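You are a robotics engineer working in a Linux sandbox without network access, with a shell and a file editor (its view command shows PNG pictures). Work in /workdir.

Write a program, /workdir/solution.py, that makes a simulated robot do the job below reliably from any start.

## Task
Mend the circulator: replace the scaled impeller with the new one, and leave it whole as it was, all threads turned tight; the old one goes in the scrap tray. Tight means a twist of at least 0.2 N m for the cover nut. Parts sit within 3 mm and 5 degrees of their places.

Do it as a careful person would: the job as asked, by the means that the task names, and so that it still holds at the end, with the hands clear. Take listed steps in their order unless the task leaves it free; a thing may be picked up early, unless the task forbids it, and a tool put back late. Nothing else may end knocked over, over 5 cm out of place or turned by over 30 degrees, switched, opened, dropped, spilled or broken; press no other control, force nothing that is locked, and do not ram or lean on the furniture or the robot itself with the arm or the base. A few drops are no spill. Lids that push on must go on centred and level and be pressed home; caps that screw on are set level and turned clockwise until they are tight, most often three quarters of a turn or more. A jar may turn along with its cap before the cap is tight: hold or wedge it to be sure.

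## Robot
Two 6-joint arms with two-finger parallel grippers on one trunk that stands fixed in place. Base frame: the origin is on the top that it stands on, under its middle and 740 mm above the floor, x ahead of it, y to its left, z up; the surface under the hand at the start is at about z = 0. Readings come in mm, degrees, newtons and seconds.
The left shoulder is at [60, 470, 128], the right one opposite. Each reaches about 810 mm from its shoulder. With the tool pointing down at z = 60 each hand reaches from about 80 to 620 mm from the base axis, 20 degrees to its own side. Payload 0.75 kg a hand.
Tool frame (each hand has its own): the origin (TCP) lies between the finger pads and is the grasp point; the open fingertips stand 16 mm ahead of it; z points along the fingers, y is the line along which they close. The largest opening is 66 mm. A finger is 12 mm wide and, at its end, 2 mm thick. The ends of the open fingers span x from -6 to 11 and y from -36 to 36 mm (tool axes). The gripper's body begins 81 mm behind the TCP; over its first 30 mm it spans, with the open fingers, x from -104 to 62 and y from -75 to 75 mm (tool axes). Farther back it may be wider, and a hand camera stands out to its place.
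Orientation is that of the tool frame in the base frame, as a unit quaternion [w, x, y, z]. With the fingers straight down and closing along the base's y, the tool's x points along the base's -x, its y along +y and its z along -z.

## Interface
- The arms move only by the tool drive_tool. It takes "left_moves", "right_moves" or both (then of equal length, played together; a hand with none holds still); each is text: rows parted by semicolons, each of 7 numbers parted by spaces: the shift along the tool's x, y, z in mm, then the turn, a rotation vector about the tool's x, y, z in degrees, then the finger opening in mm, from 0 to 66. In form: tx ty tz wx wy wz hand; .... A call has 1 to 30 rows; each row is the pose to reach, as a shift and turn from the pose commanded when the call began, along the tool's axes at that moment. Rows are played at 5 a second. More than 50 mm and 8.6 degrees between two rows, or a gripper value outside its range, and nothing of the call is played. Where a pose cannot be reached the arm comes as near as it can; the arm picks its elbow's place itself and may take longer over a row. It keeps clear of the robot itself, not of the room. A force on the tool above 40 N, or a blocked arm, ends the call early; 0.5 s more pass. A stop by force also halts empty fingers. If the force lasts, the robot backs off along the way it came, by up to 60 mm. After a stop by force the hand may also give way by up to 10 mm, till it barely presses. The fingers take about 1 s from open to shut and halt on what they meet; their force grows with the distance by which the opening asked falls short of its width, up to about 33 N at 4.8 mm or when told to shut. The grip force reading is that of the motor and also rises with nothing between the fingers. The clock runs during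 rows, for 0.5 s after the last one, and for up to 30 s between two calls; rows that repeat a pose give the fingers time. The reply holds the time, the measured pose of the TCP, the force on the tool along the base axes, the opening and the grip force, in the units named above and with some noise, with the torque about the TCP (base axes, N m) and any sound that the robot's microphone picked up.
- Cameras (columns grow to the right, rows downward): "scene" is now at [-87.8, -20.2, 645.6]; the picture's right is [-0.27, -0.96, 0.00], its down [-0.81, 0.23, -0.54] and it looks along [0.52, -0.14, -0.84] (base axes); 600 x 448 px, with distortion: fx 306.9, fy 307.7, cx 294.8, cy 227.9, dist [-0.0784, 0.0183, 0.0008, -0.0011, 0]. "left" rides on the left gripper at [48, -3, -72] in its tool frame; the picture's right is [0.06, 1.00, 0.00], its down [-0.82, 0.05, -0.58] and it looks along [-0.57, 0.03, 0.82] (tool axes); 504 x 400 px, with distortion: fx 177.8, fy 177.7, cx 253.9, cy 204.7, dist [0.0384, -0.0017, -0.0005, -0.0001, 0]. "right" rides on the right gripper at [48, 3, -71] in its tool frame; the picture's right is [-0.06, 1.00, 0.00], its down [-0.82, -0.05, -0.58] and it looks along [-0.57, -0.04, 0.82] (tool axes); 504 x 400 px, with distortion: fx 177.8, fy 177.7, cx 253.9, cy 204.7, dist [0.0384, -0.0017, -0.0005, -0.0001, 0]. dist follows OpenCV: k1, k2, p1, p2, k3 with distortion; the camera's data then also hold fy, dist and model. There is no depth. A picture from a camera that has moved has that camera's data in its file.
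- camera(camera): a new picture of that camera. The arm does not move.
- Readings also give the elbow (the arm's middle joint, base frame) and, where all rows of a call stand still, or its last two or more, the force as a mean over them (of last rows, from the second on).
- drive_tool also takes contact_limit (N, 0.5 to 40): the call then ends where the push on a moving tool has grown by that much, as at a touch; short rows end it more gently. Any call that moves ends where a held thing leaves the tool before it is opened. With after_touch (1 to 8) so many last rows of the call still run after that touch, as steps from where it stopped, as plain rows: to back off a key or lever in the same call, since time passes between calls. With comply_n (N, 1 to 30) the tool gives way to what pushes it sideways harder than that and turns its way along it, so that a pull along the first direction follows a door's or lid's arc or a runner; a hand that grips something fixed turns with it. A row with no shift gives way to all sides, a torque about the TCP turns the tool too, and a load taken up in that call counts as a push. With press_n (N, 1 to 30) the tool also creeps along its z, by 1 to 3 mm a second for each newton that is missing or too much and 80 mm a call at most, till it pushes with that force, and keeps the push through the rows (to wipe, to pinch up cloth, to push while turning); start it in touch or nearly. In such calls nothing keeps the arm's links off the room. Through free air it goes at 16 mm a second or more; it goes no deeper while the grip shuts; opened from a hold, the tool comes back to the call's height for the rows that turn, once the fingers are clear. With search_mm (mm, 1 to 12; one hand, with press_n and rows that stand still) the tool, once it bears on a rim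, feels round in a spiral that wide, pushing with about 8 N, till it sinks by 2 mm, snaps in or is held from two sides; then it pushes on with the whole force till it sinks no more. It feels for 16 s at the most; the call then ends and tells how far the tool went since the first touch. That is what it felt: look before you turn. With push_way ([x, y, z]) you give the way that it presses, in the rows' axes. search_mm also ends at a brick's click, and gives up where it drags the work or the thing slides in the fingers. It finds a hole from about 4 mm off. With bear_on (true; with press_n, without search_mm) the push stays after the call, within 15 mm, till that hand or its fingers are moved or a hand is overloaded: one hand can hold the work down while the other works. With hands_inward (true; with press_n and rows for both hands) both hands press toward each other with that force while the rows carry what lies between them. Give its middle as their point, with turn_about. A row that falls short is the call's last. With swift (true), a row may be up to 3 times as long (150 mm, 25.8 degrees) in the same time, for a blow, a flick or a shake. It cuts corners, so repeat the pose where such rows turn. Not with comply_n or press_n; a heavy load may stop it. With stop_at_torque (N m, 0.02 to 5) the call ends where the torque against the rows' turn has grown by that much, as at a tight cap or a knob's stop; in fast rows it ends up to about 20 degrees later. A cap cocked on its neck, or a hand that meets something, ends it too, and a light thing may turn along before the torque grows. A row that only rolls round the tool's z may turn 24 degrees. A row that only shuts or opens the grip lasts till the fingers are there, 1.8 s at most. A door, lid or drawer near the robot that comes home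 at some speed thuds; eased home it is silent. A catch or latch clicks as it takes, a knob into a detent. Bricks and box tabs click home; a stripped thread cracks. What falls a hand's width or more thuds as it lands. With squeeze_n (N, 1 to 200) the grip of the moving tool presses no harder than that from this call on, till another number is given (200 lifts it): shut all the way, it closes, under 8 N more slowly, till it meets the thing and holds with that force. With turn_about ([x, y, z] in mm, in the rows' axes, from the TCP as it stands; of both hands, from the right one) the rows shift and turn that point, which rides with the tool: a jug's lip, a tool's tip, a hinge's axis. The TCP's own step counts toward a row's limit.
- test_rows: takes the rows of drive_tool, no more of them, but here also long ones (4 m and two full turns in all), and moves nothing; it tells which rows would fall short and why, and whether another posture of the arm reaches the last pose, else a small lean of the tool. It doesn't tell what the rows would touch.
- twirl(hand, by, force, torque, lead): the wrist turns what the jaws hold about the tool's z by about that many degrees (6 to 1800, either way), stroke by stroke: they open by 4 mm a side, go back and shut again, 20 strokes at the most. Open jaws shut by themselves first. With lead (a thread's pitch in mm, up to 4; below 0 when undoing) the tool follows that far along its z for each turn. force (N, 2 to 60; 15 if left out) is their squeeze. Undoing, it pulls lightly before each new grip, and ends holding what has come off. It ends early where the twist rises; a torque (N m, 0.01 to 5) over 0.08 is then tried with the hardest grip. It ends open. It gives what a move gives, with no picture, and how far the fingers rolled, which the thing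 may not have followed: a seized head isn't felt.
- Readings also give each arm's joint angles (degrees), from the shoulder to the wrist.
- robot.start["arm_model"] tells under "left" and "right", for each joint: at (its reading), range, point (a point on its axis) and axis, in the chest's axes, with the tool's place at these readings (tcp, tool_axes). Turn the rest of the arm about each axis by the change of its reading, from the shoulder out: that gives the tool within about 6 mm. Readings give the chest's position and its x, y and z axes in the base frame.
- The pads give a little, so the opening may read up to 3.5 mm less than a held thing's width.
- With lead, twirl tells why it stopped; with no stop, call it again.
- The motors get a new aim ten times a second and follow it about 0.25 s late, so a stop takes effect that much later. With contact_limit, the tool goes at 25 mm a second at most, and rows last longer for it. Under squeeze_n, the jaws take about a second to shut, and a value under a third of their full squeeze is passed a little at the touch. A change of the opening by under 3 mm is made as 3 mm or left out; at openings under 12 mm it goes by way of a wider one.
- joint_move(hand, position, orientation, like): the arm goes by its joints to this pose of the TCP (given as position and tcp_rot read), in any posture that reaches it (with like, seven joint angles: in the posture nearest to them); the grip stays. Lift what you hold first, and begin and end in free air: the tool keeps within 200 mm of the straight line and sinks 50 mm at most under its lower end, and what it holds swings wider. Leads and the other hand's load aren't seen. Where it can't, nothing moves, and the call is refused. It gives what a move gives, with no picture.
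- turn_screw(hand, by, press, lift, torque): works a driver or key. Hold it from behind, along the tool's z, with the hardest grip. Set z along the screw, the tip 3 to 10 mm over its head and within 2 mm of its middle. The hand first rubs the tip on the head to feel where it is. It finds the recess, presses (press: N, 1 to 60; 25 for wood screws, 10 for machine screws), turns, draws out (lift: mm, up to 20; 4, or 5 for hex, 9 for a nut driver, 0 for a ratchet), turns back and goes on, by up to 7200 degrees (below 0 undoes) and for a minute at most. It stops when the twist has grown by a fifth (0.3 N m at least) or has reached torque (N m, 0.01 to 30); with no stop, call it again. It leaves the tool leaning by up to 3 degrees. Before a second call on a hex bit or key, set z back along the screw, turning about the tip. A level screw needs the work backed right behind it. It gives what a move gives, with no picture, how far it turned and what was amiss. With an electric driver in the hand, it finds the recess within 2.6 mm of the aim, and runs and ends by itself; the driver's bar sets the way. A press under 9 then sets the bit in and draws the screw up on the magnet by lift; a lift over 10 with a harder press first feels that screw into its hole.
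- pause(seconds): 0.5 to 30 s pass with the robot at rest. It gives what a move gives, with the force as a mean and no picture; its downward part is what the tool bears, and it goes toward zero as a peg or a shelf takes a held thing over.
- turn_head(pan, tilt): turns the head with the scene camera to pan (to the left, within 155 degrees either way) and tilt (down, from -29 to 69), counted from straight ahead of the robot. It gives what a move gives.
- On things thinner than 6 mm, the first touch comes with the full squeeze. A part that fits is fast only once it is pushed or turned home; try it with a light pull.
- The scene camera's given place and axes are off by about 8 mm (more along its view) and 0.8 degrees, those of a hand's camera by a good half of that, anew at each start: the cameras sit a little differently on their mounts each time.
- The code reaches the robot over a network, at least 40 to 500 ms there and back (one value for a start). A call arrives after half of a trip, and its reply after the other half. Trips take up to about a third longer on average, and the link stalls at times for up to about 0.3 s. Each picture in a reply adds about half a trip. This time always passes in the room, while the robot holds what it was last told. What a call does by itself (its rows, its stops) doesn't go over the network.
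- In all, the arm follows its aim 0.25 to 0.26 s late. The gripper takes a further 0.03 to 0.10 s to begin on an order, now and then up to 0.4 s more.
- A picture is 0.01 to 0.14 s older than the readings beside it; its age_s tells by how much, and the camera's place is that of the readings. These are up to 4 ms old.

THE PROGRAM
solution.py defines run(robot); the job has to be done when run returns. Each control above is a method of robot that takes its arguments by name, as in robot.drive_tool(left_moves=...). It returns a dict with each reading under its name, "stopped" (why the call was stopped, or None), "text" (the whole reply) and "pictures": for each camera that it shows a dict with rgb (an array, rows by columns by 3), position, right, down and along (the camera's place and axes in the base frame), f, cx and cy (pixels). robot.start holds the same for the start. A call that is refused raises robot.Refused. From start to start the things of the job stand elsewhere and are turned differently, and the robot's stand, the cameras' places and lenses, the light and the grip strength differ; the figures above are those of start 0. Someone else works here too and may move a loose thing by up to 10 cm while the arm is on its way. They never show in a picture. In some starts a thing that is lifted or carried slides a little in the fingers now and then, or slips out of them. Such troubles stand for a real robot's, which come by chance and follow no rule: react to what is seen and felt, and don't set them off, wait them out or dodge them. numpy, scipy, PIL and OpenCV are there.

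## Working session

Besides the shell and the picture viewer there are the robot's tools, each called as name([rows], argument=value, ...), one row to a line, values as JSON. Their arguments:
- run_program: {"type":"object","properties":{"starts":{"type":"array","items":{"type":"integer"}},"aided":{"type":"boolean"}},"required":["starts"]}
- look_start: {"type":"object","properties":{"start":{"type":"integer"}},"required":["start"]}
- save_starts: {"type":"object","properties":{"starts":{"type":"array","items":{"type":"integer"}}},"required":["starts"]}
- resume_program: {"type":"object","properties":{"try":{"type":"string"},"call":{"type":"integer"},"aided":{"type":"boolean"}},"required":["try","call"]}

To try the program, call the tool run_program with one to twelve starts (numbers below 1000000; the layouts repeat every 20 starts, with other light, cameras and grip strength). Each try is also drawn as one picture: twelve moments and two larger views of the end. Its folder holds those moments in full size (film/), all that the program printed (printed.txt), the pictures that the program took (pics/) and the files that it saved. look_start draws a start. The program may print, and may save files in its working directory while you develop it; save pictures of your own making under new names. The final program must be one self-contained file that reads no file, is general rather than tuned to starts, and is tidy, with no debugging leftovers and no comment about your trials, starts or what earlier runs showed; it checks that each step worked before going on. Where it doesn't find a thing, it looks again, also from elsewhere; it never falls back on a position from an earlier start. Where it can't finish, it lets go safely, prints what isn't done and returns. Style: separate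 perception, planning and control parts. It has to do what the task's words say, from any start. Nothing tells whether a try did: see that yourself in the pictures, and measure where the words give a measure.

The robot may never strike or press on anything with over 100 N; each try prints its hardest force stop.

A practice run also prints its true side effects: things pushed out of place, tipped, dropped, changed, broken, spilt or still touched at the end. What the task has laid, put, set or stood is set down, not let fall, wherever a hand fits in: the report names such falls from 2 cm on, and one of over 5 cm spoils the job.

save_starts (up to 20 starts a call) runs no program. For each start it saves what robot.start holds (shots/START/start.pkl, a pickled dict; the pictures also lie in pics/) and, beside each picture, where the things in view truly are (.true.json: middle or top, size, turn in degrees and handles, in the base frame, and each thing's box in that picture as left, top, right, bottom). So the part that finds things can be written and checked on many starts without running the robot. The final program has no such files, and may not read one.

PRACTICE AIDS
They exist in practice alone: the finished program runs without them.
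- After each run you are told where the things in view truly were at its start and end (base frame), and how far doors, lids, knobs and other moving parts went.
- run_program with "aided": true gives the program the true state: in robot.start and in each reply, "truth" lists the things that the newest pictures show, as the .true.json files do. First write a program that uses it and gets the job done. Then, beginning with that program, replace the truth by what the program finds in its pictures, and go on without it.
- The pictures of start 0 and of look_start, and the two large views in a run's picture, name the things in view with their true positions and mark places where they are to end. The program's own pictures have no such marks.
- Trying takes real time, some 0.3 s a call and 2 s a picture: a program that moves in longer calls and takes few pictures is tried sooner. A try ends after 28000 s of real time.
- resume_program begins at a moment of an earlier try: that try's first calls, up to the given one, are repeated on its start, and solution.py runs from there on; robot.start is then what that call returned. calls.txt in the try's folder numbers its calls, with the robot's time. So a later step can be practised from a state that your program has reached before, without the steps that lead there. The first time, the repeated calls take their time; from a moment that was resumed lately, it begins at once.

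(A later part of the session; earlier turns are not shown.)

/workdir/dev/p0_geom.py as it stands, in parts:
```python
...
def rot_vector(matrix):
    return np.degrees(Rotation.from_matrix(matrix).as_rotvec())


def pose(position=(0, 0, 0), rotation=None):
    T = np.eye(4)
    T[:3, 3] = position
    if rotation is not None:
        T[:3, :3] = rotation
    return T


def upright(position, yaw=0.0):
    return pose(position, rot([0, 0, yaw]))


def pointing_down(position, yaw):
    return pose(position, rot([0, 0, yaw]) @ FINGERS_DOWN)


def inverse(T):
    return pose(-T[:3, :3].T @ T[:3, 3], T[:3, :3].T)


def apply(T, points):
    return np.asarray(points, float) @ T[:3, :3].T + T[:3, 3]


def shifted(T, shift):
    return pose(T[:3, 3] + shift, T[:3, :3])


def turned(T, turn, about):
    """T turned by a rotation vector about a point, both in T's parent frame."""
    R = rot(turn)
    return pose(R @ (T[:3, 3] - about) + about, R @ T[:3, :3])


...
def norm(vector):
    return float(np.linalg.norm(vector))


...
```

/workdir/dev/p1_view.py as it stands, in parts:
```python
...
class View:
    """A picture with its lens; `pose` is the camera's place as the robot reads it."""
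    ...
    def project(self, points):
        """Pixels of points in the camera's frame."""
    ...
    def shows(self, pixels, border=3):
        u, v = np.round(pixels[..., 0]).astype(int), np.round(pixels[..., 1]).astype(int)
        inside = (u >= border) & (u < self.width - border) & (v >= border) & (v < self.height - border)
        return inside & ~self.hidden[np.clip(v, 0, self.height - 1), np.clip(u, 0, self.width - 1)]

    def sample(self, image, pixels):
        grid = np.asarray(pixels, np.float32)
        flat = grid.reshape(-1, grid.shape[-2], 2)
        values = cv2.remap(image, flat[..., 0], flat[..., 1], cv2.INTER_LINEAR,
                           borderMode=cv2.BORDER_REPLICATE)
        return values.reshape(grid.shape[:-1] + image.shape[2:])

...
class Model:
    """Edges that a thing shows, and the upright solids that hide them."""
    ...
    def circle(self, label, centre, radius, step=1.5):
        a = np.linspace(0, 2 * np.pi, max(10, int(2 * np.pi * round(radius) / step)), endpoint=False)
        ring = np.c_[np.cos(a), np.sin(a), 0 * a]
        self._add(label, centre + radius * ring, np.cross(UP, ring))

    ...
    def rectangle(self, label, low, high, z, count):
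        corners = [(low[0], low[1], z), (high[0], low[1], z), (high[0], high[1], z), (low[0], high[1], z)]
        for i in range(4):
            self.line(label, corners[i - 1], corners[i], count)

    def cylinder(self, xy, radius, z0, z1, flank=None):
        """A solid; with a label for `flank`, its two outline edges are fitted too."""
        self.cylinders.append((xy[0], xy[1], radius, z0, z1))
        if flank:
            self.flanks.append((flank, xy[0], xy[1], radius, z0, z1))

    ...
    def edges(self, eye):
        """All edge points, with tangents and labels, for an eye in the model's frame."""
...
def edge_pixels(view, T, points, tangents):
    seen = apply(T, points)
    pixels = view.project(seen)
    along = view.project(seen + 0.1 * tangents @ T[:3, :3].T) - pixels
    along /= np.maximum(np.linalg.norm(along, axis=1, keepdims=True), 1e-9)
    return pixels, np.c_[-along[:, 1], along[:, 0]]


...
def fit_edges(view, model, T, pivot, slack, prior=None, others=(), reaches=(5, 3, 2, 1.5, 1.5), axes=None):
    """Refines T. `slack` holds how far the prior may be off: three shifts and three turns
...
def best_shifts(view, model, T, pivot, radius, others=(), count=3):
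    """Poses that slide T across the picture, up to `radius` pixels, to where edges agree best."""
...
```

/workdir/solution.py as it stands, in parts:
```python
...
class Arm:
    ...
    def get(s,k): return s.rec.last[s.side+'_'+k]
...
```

```bash
cd /workdir; cat > dev/p2_models.py <<'E'
# ======================================================================================
# Perception, part 2: the shapes of the fingers, the circulator and its parts.
# The pump's frame stands on the table under the shaft, x towards the outlet, y along the
# studs. A part's frame lies in the middle of its underside.
# ======================================================================================

STUD_Y, STUD_TOP = 56.0, 129.0
RIM_Z = 106.0
SEAT = {"impeller": 92.0, "cover": RIM_Z, "nut": 114.0}


def finger_corners(width, side):
    """The near and far corners of a fingertip, and a point up the edge from each."""
    return np.array([(15.57, 17.65, -20), (8.35, 0.42, 17.09), (-1.42, 0.03, 16.03), (-14.58, 3.72, -20)]) \
        * (1, side, 1) + (0, side * width / 2, 0)


def finger_model(width):
    model = Model()
    for side in (1, -1):
        near_root, near, far, far_root = finger_corners(width, side)
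        model.line("finger", near, near_root, 30)
        model.line("finger", near, far, 10)
        model.line("finger", far, far_root, 30)
    return model


def add_nut(model, at):
    x, y, z = at
    model.cylinder((x, y), 13.1, z + 6.7, z + 14.6, "nut")
    model.cylinder((x, y), 7.5, z, z + 6.7)
    model.circle("nut", (x, y, z + 16), 13.1)
    model.circle("nut", (x, y, z + 6.7), 13.1)


def add_cover(model, at):
    z = at[2]
    model.cylinder((0, 0), 13.2, z + 8, z + 36, "pipe")
    model.circle("pipe", (0, 0, z + 36), 13.2)
    model.circle("pipe", (0, 0, z + 36), 10.2)
    model.circle("pipe", (0, 0, z + 8), 13.2)
    model.circle("glass", (0, 0, z + 8), 42, 2.5)


def pump_model(cover=True, nuts=(1, -1)):
    model = Model()
    model.box((-55.4, -65.3, 0), (55.4, 65.3, 3.7), "plate")
    for x in (44.4, -44.4):
        for y in (54.4, -54.4):
            model.circle("washer", (x, y, 5.9), 7.35, 2)
    model.cylinder((0, 0), 41, 5, 80)
    model.box((-45.4, -22.1, 25), (-20, 22.1, 55))
    model.rectangle("terminal", (-45.4, -22.1), (-20, 22.1), 55, 10)
    model.box((20, -32, 84), (75, -8, RIM_Z))
    model.cylinder((0, 0), 41.7, 81.7, RIM_Z, "housing")
    model.circle("housing", (0, 0, 81.7), 41.7, 2.5)
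    for radius in (28.9, 33.1, 36.0, 41.7):
        model.circle("housing", (0, 0, RIM_Z), radius, 2.5)
    model.box((-10.9, -67.7, 96), (10.9, 67.7, RIM_Z))
    for side in (1, -1):
        for z in (96, RIM_Z):
            for x in (10.9, -10.9):
                model.line("ear", (x, side * 42, z), (x, side * 67.7, z), 10)
            model.line("ear", (-10.9, side * 67.7, z), (10.9, side * 67.7, z), 8)
        model.circle("stud", (0, side * STUD_Y, STUD_TOP), 2.05)
        if side in nuts:
            add_nut(model, (0, side * STUD_Y, SEAT["nut"]))
    if cover:
        add_cover(model, (0, 0, SEAT["cover"]))
    return model


E
cat > dev/p3_find.py <<'E'
# ======================================================================================
# Perception, part 3: finding things.
# ======================================================================================

def find_mount(view, width, given):
    """The tool's pose in the hand camera's frame, from the outline of the open fingers."""
    model = finger_model(width)
    points, tangents, _ = (a[::2] for a in model.edges(np.zeros(3)))
    trials = [shifted(given, (x, y, z)) for x in range(-12, 13, 2) for y in range(-14, 15, 2)
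              for z in range(-21, 22, 3)]
    merit = []
    for T in trials:
        pixels, normals = edge_pixels(view, T, points, tangents)
        step = view.sample(view.tone, pixels + 4 * normals) - view.sample(view.tone, pixels - 4 * normals)
        merit.append(np.minimum(np.abs(step.sum(-1)), 0.6)[view.shows(pixels)].sum())
    fits = [fit_edges(view, model, trials[i], (0, 0, 16), (6, 6, 6, 0.5, 0.5, 0.5), given,
                      reaches=(6, 4, 3, 2, 1.5)) for i in np.argsort(merit)[::-1][:6]]
    return max(fits, key=lambda fit: fit.score)


def hide_fingers(view, mount, width):
    mask = np.zeros((view.height, view.width), np.uint8)
    for side in (1, -1):
        corners = finger_corners(width, side)
        corners[3] += (corners[3] - corners[2]) * 0.8
        outline = view.project(apply(mount, corners))
        rim = view.width if side > 0 else 0
        polygon = np.vstack([[rim, view.height + 400], [rim, outline[0, 1] - 3], outline,
                             [outline[3, 0], view.height + 400]])
        cv2.fillPoly(mask, [np.round(polygon).astype(np.int32)], 1)
    view.hidden = cv2.dilate(mask, np.ones((7, 7), np.uint8)) > 0


PUMP_PIVOT = np.array([0.0, 0.0, 100.0])


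def fit_pump(view, model, prior, wide, others=()):
    """The pump's pose in the camera's frame, searched near the prior or widely round it."""
    slack = (15, 15, 15, 4, 4, 4) if wide else (5, 5, 5, 1.5, 1.5, 1.5)
    if wide:
        about = apply(prior, PUMP_PIVOT)
        seeds = [turned(prior @ upright((0, 0, dz), yaw), prior[:3, :3] @ (tx, ty, 0), about)
                 for dz in (-14, 0, 14) for yaw in (-5, 0, 5)
                 for tx, ty in ((0, 0), (4, 0), (-4, 0), (0, 4), (0, -4))]
        shifts = [s for T in seeds for s in best_shifts(view, model, T, PUMP_PIVOT, 36, others, 1)]
        starts = [T for _, T in sorted(shifts, key=lambda s: -s[0])[:8]]
    else:
        starts = [prior] + [T for _, T in best_shifts(view, model, prior, PUMP_PIVOT, 12, others, 2)]
    fits = [fit_edges(view, model, T, PUMP_PIVOT, slack, prior, others) for T in starts]
    best = max(fits, key=lambda fit: fit.score, default=Fit(prior))
    again = fit_edges(view, model, best.T, PUMP_PIVOT, slack, prior, others, (4, 2, 1.5, 1.5))
    return max(best, again, key=lambda fit: fit.score)


E
cat > dev/p4_ctl.py <<'E'
# ======================================================================================
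# Control
# ======================================================================================

class Link:
    """The robot's calls, with the newest readings kept."""

    def __init__(self, robot):
        self.robot, self.readings = robot, robot.start

    def call(self, name, **arguments):
        reply = getattr(self.robot, name)(**arguments)
        if "left_position" in reply:
            self.readings = reply
        return reply

    def picture(self, camera):
        return View(self.call("camera", camera=camera)["pictures"][camera])


class Hand:
    def __init__(self, link, side):
        self.link, self.side = link, side
        self.command = self.read
        self.opening = 66.0
        self.shift, self.twist = np.zeros(3), np.eye(3)
        self.mount = inverse(View(link.robot.start["pictures"][side]).pose) @ self.read

    def reading(self, name):
        return self.link.readings[f"{self.side}_{name}"]

    @property
    def read(self):
        w, x, y, z = self.reading("tcp_rot")
        return pose(self.reading("position"), Rotation.from_quat([x, y, z, w]).as_matrix())

    @property
    def true(self):
        read = self.read
        return pose(read[:3, 3] + self.shift, self.twist @ read[:3, :3])

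    @property
    def camera(self):
        return self.true @ inverse(self.mount)

    @property
    def width(self):
        return self.reading("width")

    def as_read(self, true):
        return pose(true[:3, 3] - self.shift, self.twist.T @ true[:3, :3])

    def learn(self, true):
        read = self.read
        self.shift, self.twist = true[:3, 3] - read[:3, 3], true[:3, :3] @ read[:3, :3].T

    def view(self):
        view = self.link.picture(self.side)
        hide_fingers(view, self.mount, self.width)
        return view

    def play(self, poses, opening=None, **options):
        self.opening = self.opening if opening is None else opening
        for first in range(0, len(poses), 30):
            rows = []
            for T in poses[first:first + 30]:
                step = inverse(self.command) @ T
                rows.append(" ".join(f"{v:.2f}" for v in (*step[:3, 3], *rot_vector(step[:3, :3]), self.opening)))
            reply = self.link.call("drive_tool", **{f"{self.side}_moves": "; ".join(rows)}, **options)
            self.command = T
            if reply["stopped"]:
                self.command = self.read
                break
        return reply

    def line(self, start, end, pace=30.0, turn_pace=8.0):
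        shift, turn = end[:3, 3] - start[:3, 3], rot_vector(end[:3, :3] @ start[:3, :3].T)
        count = int(np.ceil(max(norm(shift) / pace, norm(turn) / turn_pace, 1e-6)))
        return [pose(start[:3, 3] + shift * i / count, rot(turn * i / count) @ start[:3, :3])
                for i in range(1, count + 1)]

    def go(self, true, opening=None, pace=30.0, rest=1, **options):
        poses = self.line(self.command, self.as_read(true), pace)
        return self.play(poses + poses[-1:] * rest, opening, **options)

    def error(self, true):
        now = self.true
        return true[:3, 3] - now[:3, 3], rot_vector(true[:3, :3] @ now[:3, :3].T)

    def nudge(self, shift, turn=(0, 0, 0), rest=1, **options):
        T = shifted(turned(self.command, turn, self.command[:3, 3]), shift)
        return self.play([T] * (1 + rest), **options)


E
cat > dev/dbg.py <<'E'
import pickle
np.set_printoptions(precision=2, suppress=True, linewidth=200)
LOG=[]
_call=Link.call
def _logged(self,name,**k):
    r=_call(self,name,**k)
    if not LOG: LOG.append(('start',{},self.robot.start))
    LOG.append((name,k,r)); return r
Link.call=_logged
def dump(extra=None):
    pickle.dump(LOG,open('log.pkl','wb'))
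    if extra is not None: pickle.dump(extra,open('extra.pkl','wb'))
def truth(r,name):
    t=r.get('truth') or []
    t=t['things'] if isinstance(t,dict) else t
    return [x for x in t if x['name']==name and 'centre' in x]
def rep(h,tag=''):
    r=h.link.readings
    print(len(LOG)-1,tag,'t',r['time'],'true',h.true[:3,3],'cmd-read',h.command[:3,3]-h.read[:3,3],'F',h.reading('wrist_force'),'M',h.reading('moment'),'w',h.width,h.reading('grip_force'),r.get('stopped'))
def extra_text(r):
    return [l for l in r['text'].split('\n') if not l.startswith(('left_','right_','chest','head','time'))]
E
cat > dev/e3.py <<'E'
def run(robot):
    link=Link(robot); H={s:Hand(link,s) for s in ('left','right')}; out=[]
    try:
        c=truth(robot.start,'pump cover')[0]['centre']; W=upright((c[0],c[1],0)); m=pump_model()
        for s,h in H.items():
            f=find_mount(View(robot.start['pictures'][s]),h.width,h.mount); h.mount=f.T; print(s,'mount',f.score,inverse(f.T)[:3,3])
        home=lambda s:pointing_down((280,330 if s=='left' else -330,330),0)
        for s,h in H.items(): h.go(home(s))
        for s,h in H.items():
            sg=1 if s=='left' else -1
            p=np.array([c[0],c[1]+sg*35,205.])
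            if norm(p[:2]-(60,sg*470))>535: continue
            first=True
            for yaw in (0,-50*sg,-100*sg,-50*sg,0,50*sg,90*sg,0):
                h.go(pointing_down(p,yaw),rest=3)
                v=h.view(); f=fit_pump(v,m,inverse(h.camera)@W,first); first=False
                if f.score>0.5: h.learn(W@inverse(f.T)@h.mount) if yaw==0 and not any(o[0]==s for o in out) else None
                Tt=W@inverse(f.T)@h.mount
                print(s,yaw,round(f.score,2),Tt[:3,3]-h.read[:3,3],rot_vector(Tt[:3,:3]@h.read[:3,:3].T))
                out.append((s,h.read,f.T,h.mount,f.score))
            for d in ([0,0,-15],[8,0,0],[-3,2,0],[0,-5,3]):
                p=p+d; T=pointing_down(p,0); h.go(T); e=[]
                for i in range(7):
                    a,b=h.error(T); e.append(a.round(1).tolist()); h.nudge(a,b)
                print(d,e)
            h.go(home(s))
    finally: dump(out)
E
cat > dev/mk.sh <<'E'
cd /workdir; cat dev/p[0-9]_*.py dev/dbg.py dev/$1.py > solution.py; python3 -m py_compile solution.py
E
sh dev/mk.sh e3
```

```text
(no output)
```

run_program(starts=[3,5,6,8], aided=true)

```text
start 3: the program ran to its end; ended at 137 s after 100 calls; force stops 0; side effects: none; picture: runs/004_start3/film.png
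truly, at the start (base frame, mm): new impeller middle [272.0, 188.0, 13.0], turned -5.0 degrees; pump cover middle [220.0, 50.0, 124.0], turned -90.0 degrees; cover nut middle [220.0, 106.0, 122.0], turned -90.0 degrees; cover nut middle [220.0, -6.0, 122.0], turned -90.0 degrees; scaled impeller middle [220.0, 50.0, 105.0], turned -90.0 degrees; scrap tray top [165.0, -194.0, 4.0], turned 148.0 degrees; leaflet middle [454.0, 248.0, 133.0], turned -82.0 degrees; scrap tray middle [165.0, -194.0, 15.0], turned 148.0 degrees
truly, at the end (base frame, mm): new impeller middle [272.0, 188.0, 13.0], turned -5.0 degrees; pump cover middle [220.0, 50.0, 124.0], turned -90.0 degrees; cover nut middle [220.0, 106.0, 122.0], turned -90.0 degrees; cover nut middle [220.0, -6.0, 122.0], turned -90.0 degrees; scaled impeller middle [220.0, 50.0, 105.0], turned -90.0 degrees; scrap tray top [165.0, -194.0, 4.0], turned 148.0 degrees; leaflet middle [454.0, 248.0, 133.0], turned -82.0 degrees; scrap tray middle [165.0, -194.0, 15.0], turned 148.0 degrees
left mount 0.8689655172413793 [ 42.75  -3.93 -62.15]
right mount 0.8275862068965517 [ 52.03   2.1  -75.74]
left 0 0.85 [-2.99 -7.69  1.45] [-1.24 -1.97  0.3 ]
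left -50 0.83 [-2.88 -7.09  1.  ] [-1.16 -2.15  0.4 ]
left -100 0.81 [-2.74 -7.45  0.86] [-1.03 -2.34  0.37]
left -50 0.84 [-2.73 -7.28  1.04] [-1.32 -2.22  0.32]
left 0 0.84 [-2.87 -7.42  0.96] [-1.15 -2.12  0.37]
left 50 0.83 [-2.83 -7.64  1.02] [-1.3  -2.34  0.21]
left 90 0.79 [-2.82 -7.48  0.98] [-1.32 -2.26  0.32]
left 0 0.83 [-3.   -7.26  1.29] [-1.29 -2.09  0.39]
[0, 0, -15] [[-1.0, 0.8, -2.6], [0.9, 1.1, -1.7], [0.5, -0.0, 0.1], [0.3, -0.1, 0.6], [0.3, -0.2, 0.7], [0.3, -0.1, 1.1], [-0.1, -0.3, 1.1]]
[8, 0, 0] [[1.9, -1.0, -0.1], [-0.0, -0.8, -0.5], [-0.3, -0.2, -0.1], [-0.6, 0.9, -0.2], [-0.7, 1.2, -0.3], [0.1, 1.1, -0.0], [-0.6, 0.7, -0.1]]
[-3, 2, 0] [[-3.9, 0.7, 0.7], [0.3, 0.6, 3.8], [1.7, 0.7, 0.4], [1.2, 0.1, 0.4], [1.8, -0.9, 0.1], [1.3, -0.8, -0.1], [-2.2, -0.2, -0.4]]
[0, -5, 3] [[-1.1, -3.1, 0.2], [-0.6, -0.5, 0.2], [-0.2, 0.6, 0.1], [-0.3, 0.9, 0.1], [1.0, 0.2, -0.2], [0.8, 0.6, -0.3], [0.5, 2.0, -0.3]]
right 0 0.85 [-1.7   2.44  1.03] [1.09 0.2  1.15]
right 50 0.82 [-1.82  2.46  0.97] [0.79 0.14 1.15]
right 100 0.83 [-1.9  2.2  1.3] [ 0.72 -0.09  1.17]
right 50 0.82 [-1.64  2.49  0.88] [0.84 0.13 1.17]
right 0 0.86 [-1.81  2.48  0.96] [0.99 0.15 1.27]
right -50 0.83 [-1.65  2.62  0.87] [1.31 0.01 1.33]
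right -90 0.81 [-1.64  2.65  1.27] [ 1.17 -0.29  1.31]
right 0 0.85 [-1.55  2.51  0.81] [1.01 0.26 1.19]
[0, 0, -15] [[-1.8, -1.0, 2.0], [-1.1, -0.3, 4.8], [0.2, 0.7, 2.8], [0.4, 0.4, -1.5], [0.4, 0.2, -1.7], [0.8, -0.0, -1.9], [0.9, 0.3, -1.2]]
[8, 0, 0] [[4.7, 0.6, -1.9], [-0.7, -0.3, -0.1], [-0.8, -0.3, -0.1], [-1.4, -0.9, -0.0], [-1.2, -0.9, 0.8], [-0.7, 0.6, 5.3], [-0.3, 1.1, 3.9]]
[-3, 2, 0] [[-1.9, 2.1, -0.2], [-1.4, 0.9, -1.8], [0.0, -0.4, -0.0], [1.6, -0.8, -0.4], [1.0, -2.3, 1.8], [0.7, -0.1, 9.0], [1.1, 1.2, 4.0]]
[0, -5, 3] [[1.1, -2.5, 8.0], [2.0, 0.4, -0.2], [-0.8, 1.0, -0.4], [-0.8, 1.1, -0.6], [-1.4, 1.2, -2.8], [-2.3, -0.4, -0.3], [-2.0, 0.1, -0.1]]

start 5: the program ran to its end; ended at 135 s after 100 calls; force stops 0; side effects: none; picture: runs/004_start5/film.png
truly, at the start (base frame, mm): new impeller middle [199.0, -112.0, 13.0], turned 88.0 degrees; pump cover middle [220.0, 0.0, 124.0], turned -90.0 degrees; cover nut middle [220.0, 56.0, 122.0], turned -90.0 degrees; cover nut middle [220.0, -56.0, 122.0], turned -90.0 degrees; scaled impeller middle [220.0, 0.0, 105.0], turned -90.0 degrees; scrap tray top [176.0, -245.0, 4.0], turned -158.0 degrees; scrap tray middle [176.0, -245.0, 15.0], turned -158.0 degrees; leaflet middle [490.0, 116.0, 133.0], turned -106.0 degrees
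truly, at the end (base frame, mm): new impeller middle [199.0, -112.0, 13.0], turned 88.0 degrees; pump cover middle [220.0, 0.0, 124.0], turned -90.0 degrees; cover nut middle [220.0, 56.0, 122.0], turned -90.0 degrees; cover nut middle [220.0, -56.0, 122.0], turned -90.0 degrees; scaled impeller middle [220.0, 0.0, 105.0], turned -90.0 degrees; scrap tray top [176.0, -245.0, 4.0], turned -158.0 degrees; scrap tray middle [176.0, -245.0, 15.0], turned -158.0 degrees; leaflet middle [490.0, 116.0, 133.0], turned -106.0 degrees
left mount 0.9241379310344827 [ 48.08  -2.3  -75.52]
right mount 0.9379310344827586 [ 49.5    2.21 -79.83]
left 0 0.86 [-0.53 -3.07  2.52] [-1.32 -0.95 -0.83]
left -50 0.8 [-0.24 -3.02  2.2 ] [-1.1  -0.84 -0.82]
left -100 0.8 [-0.2  -3.03  2.25] [-0.72 -0.81 -0.96]
left -50 0.81 [-0.38 -3.24  2.31] [-0.96 -0.79 -0.91]
left 0 0.87 [-0.7  -3.    2.44] [-1.24 -0.97 -0.81]
left 50 0.83 [-0.48 -3.39  2.19] [-1.26 -1.32 -0.98]
left 90 0.79 [-0.5  -3.31  2.48] [-1.04 -1.6  -0.99]
left 0 0.86 [-0.52 -2.96  2.57] [-1.34 -0.93 -0.91]
[0, 0, -15] [[-1.6, 0.7, 3.7], [0.0, 0.4, 8.6], [0.4, -1.4, 4.6], [0.4, -0.2, -1.1], [0.3, -0.1, -1.4], [-1.5, 0.5, -1.6], [-1.6, 1.1, -1.8]]
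[8, 0, 0] [[2.4, -1.5, 5.4], [-1.5, 0.3, 0.9], [-1.4, 1.2, 0.3], [-1.4, 1.4, 0.9], [-1.8, -0.4, 3.3], [-0.5, -0.2, 2.8], [1.2, 0.5, 0.8]]
[-3, 2, 0] [[-3.7, -1.0, 6.6], [0.3, -1.0, 5.1], [1.1, 0.7, 4.3], [1.1, 0.8, 0.9], [0.9, 0.8, -1.2], [1.2, 0.2, -1.5], [-0.5, -0.6, -1.9]]
[0, -5, 3] [[-3.0, -2.9, 5.8], [-0.5, -0.5, 1.0], [1.2, 1.0, -0.5], [1.2, 2.0, -0.3], [0.1, 0.9, 3.3], [-0.1, -0.0, 3.2], [0.3, -1.0, 1.6]]
right 0 0.89 [ 3.44 -0.62 -2.27] [-1.65 -2.08 -0.27]
right 50 0.85 [ 3.32 -0.62 -2.51] [-1.84 -2.05 -0.05]
right 100 0.86 [ 2.8  -0.44 -2.36] [-2.11 -2.37 -0.36]
right 50 0.85 [ 3.31 -0.69 -2.7 ] [-1.81 -1.96 -0.12]
right 0 0.89 [ 3.04 -0.58 -2.51] [-1.57 -2.13 -0.25]
right -50 0.84 [ 3.01 -0.75 -2.77] [-1.51 -2.43 -0.19]
right -90 0.83 [ 2.82 -0.88 -2.45] [-1.67 -2.72 -0.11]
right 0 0.89 [ 3.13 -0.52 -2.66] [-1.65 -2.01 -0.31]
[0, 0, -15] [[0.6, -2.3, 0.3], [-0.1, -1.3, 6.5], [0.2, 0.2, 1.4], [1.1, 0.4, 1.2], [-0.2, 2.3, 1.0], [-0.4, 0.6, -1.6], [-0.9, -1.3, -1.8]]
[8, 0, 0] [[3.6, -0.1, 1.7], [-0.8, -0.7, 0.1], [-1.7, -2.2, -0.0], [-0.4, -0.9, 2.6], [-0.1, 0.4, 2.4], [-0.1, 0.7, 2.3], [-0.1, 0.4, 1.9]]
[-3, 2, 0] [[-3.4, 1.9, 1.4], [0.1, 0.2, 1.1], [0.9, -0.1, 0.2], [0.9, -0.2, 0.1], [0.2, -2.1, 0.3], [0.5, -0.5, 0.2], [0.5, -0.5, 0.2]]
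[0, -5, 3] [[0.5, -3.8, 5.4], [-0.4, 0.6, 2.3], [-0.1, 0.0, 0.7], [-0.1, 0.3, 0.6], [1.2, 0.7, 0.1], [-0.0, 1.4, -0.1], [-0.0, 1.3, -1.1]]

start 6: the program ran to its end; ended at 138 s after 100 calls; force stops 0; side effects: none; picture: runs/004_start6/film.png
truly, at the start (base frame, mm): new impeller middle [109.0, -136.0, 13.0], turned -122.0 degrees; pump cover middle [220.0, 0.0, 124.0], turned -90.0 degrees; cover nut middle [220.0, 56.0, 122.0], turned -90.0 degrees; cover nut middle [220.0, -56.0, 122.0], turned -90.0 degrees; scaled impeller middle [220.0, 0.0, 105.0], turned -90.0 degrees; scrap tray top [320.0, -250.0, 4.0], turned -90.0 degrees; scrap tray middle [320.0, -250.0, 15.0], turned -90.0 degrees; leaflet middle [461.0, 102.0, 133.0], turned -103.0 degrees
truly, at the end (base frame, mm): new impeller middle [109.0, -136.0, 13.0], turned -122.0 degrees; pump cover middle [220.0, 0.0, 124.0], turned -90.0 degrees; cover nut middle [220.0, 56.0, 122.0], turned -90.0 degrees; cover nut middle [220.0, -56.0, 122.0], turned -90.0 degrees; scaled impeller middle [220.0, 0.0, 105.0], turned -90.0 degrees; scrap tray top [320.0, -250.0, 4.0], turned -90.0 degrees; scrap tray middle [320.0, -250.0, 15.0], turned -90.0 degrees; leaflet middle [461.0, 102.0, 133.0], turned -103.0 degrees
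left mount 0.9517241379310345 [ 49.32  -0.05 -74.92]
right mount 0.9586206896551724 [ 45.11   3.86 -67.1 ]
left 0 0.86 [-3.13  0.7   0.79] [-1.18  2.04  2.79]
left -50 0.83 [-3.06  0.89  0.58] [-1.17  2.09  2.69]
left -100 0.82 [-3.15  0.94  0.77] [-0.97  2.01  2.71]
left -50 0.85 [-2.95  1.1   0.42] [-1.15  2.04  2.78]
left 0 0.87 [-3.15  0.81  0.42] [-1.16  1.98  2.76]
left 50 0.84 [-3.22  0.55  0.46] [-1.24  1.84  2.62]
left 90 0.82 [-3.05  0.45  0.45] [-1.07  1.82  2.68]
left 0 0.87 [-3.16  0.73  0.37] [-1.12  2.09  2.77]
[0, 0, -15] [[-2.4, -0.1, 4.3], [1.1, 1.4, 5.5], [1.5, 0.5, 4.3], [1.0, -0.6, 1.9], [-0.3, 0.8, -2.5], [0.6, -2.0, -2.8], [-0.2, -1.9, -3.1]]
[8, 0, 0] [[2.3, -2.4, 6.4], [-0.3, 1.1, 0.5], [-1.1, 0.6, 0.3], [-1.2, 0.5, 0.3], [-2.2, 0.2, 0.5], [-0.3, -0.4, 2.1], [0.3, 0.1, 2.4]]
[-3, 2, 0] [[-2.8, -0.5, 9.0], [-1.0, -2.0, 6.8], [1.0, 0.0, 0.3], [0.3, 0.7, -0.7], [0.3, 1.0, -1.4], [0.9, -0.3, -4.2], [0.4, 1.7, -1.1]]
[0, -5, 3] [[-3.3, -3.5, 6.3], [0.3, -0.1, 4.7], [1.1, 1.6, -0.8], [1.0, 1.8, -0.9], [1.1, 1.5, 2.1], [0.4, 0.6, 2.6], [0.6, -2.0, 1.3]]
right 0 0.88 [ 3.36 -1.68 -2.72] [-1.52 -1.62  0.82]
right 50 0.86 [ 3.17 -1.75 -3.08] [-1.48 -1.55  1.1 ]
right 100 0.88 [ 3.16 -1.56 -2.95] [-1.86 -1.59  0.98]
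right 50 0.85 [ 3.13 -1.75 -3.04] [-1.54 -1.6   0.99]
right 0 0.88 [ 3.11 -1.79 -3.1 ] [-1.48 -1.63  0.75]
right -50 0.84 [ 2.97 -1.64 -3.05] [-1.54 -1.97  1.04]
right -90 0.82 [ 2.74 -1.59 -2.93] [-1.66 -2.25  0.97]
right 0 0.88 [ 3.11 -1.74 -3.12] [-1.45 -1.71  0.94]
[0, 0, -15] [[-0.3, -2.2, 0.5], [1.2, -0.5, 8.1], [1.1, 1.9, 3.8], [0.3, -0.0, -0.3], [0.0, 0.1, -1.1], [-1.1, -0.6, -1.1], [-0.5, 0.8, -1.3]]
[8, 0, 0] [[2.8, 1.9, 1.6], [-1.2, -0.9, 0.3], [-0.4, -1.8, 0.3], [-0.7, -1.5, 1.1], [-0.4, -0.6, 2.9], [-0.6, -0.0, 2.5], [-0.1, 0.8, 1.9]]
[-3, 2, 0] [[-3.1, 2.6, 2.2], [-0.6, 0.2, 1.6], [0.0, -0.9, -1.4], [-0.1, -1.9, -1.6], [0.0, -0.6, 2.6], [0.1, -0.5, 2.7], [0.8, 0.9, 2.6]]
[0, -5, 3] [[-0.7, -2.9, 6.2], [0.6, -0.2, 4.0], [0.5, 0.8, 0.1], [0.3, -0.4, -0.9], [0.5, 0.8, -0.7], [0.5, 1.0, -0.9], [-0.9, 0.9, -2.4]]

start 8: the program ran to its end; ended at 75 s after 51 calls; force stops 0; side effects: none; picture: runs/004_start8/film.png
truly, at the start (base frame, mm): new impeller middle [157.0, 0.0, 13.0], turned -151.0 degrees; pump cover middle [320.0, 50.0, 124.0], turned -90.0 degrees; cover nut middle [320.0, 106.0, 122.0], turned -90.0 degrees; cover nut middle [320.0, -6.0, 122.0], turned -90.0 degrees; scaled impeller middle [320.0, 50.0, 105.0], turned -90.0 degrees; scrap tray top [345.0, -159.0, 4.0], turned 7.0 degrees; scrap tray middle [345.0, -159.0, 15.0], turned 7.0 degrees; leaflet middle [533.0, 208.0, 133.0], turned -82.0 degrees
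truly, at the end (base frame, mm): new impeller middle [157.0, 0.0, 13.0], turned -151.0 degrees; pump cover middle [320.0, 50.0, 124.0], turned -90.0 degrees; cover nut middle [320.0, 106.0, 122.0], turned -90.0 degrees; cover nut middle [320.0, -6.0, 122.0], turned -90.0 degrees; scaled impeller middle [320.0, 50.0, 105.0], turned -90.0 degrees; scrap tray top [345.0, -159.0, 4.0], turned 7.0 degrees; leaflet middle [533.0, 208.0, 133.0], turned -82.0 degrees; scrap tray middle [345.0, -159.0, 15.0], turned 7.0 degrees
left mount 0.9172413793103448 [ 44.21  -2.6  -71.  ]
right mount 0.9103448275862069 [ 52.14   4.68 -74.1 ]
left 0 0.84 [3.66 2.32 0.03] [ 2.15 -0.99  2.31]
left -50 0.81 [ 3.38  2.66 -0.34] [ 2.18 -0.96  2.3 ]
left -100 0.84 [ 3.42  2.59 -0.21] [ 2.09 -1.14  2.39]
left -50 0.83 [ 3.46  2.61 -0.5 ] [ 2.16 -1.05  2.24]
left 0 0.84 [ 3.34  2.51 -0.35] [ 2.27 -0.97  2.38]
left 50 0.82 [ 3.23  2.29 -0.27] [ 2.3  -0.96  2.29]
left 90 0.8 [ 3.29  2.2  -0.35] [ 2.26 -0.91  2.15]
left 0 0.84 [ 3.43  2.46 -0.36] [ 2.34 -0.99  2.18]
[0, 0, -15] [[0.0, 1.0, 2.9], [0.3, 1.1, 3.2], [0.3, 0.4, 0.8], [0.3, 0.3, 0.5], [0.6, -0.5, 0.4], [0.3, -0.5, 0.1], [-1.0, 1.1, -2.0]]
[8, 0, 0] [[3.2, -1.0, -0.1], [-0.1, -0.1, -0.1], [-0.3, -0.0, -0.2], [-1.3, 0.2, -0.2], [-1.4, 0.3, -0.3], [-1.6, 0.6, -0.3], [-1.5, 0.6, -0.2]]
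[-3, 2, 0] [[-2.3, 1.6, 4.6], [-1.8, -0.3, 0.6], [-0.9, -1.4, 0.2], [1.6, 0.4, 0.2], [1.7, 0.3, 0.1], [1.9, 0.7, -0.0], [0.5, 1.7, -0.2]]
[0, -5, 3] [[-0.6, -2.5, -0.3], [-0.7, -0.7, -0.8], [-0.5, 2.6, -0.7], [0.7, 0.9, 2.5], [1.8, -0.4, 2.4], [0.9, 0.3, 1.0], [0.4, 0.7, -2.8]]
```

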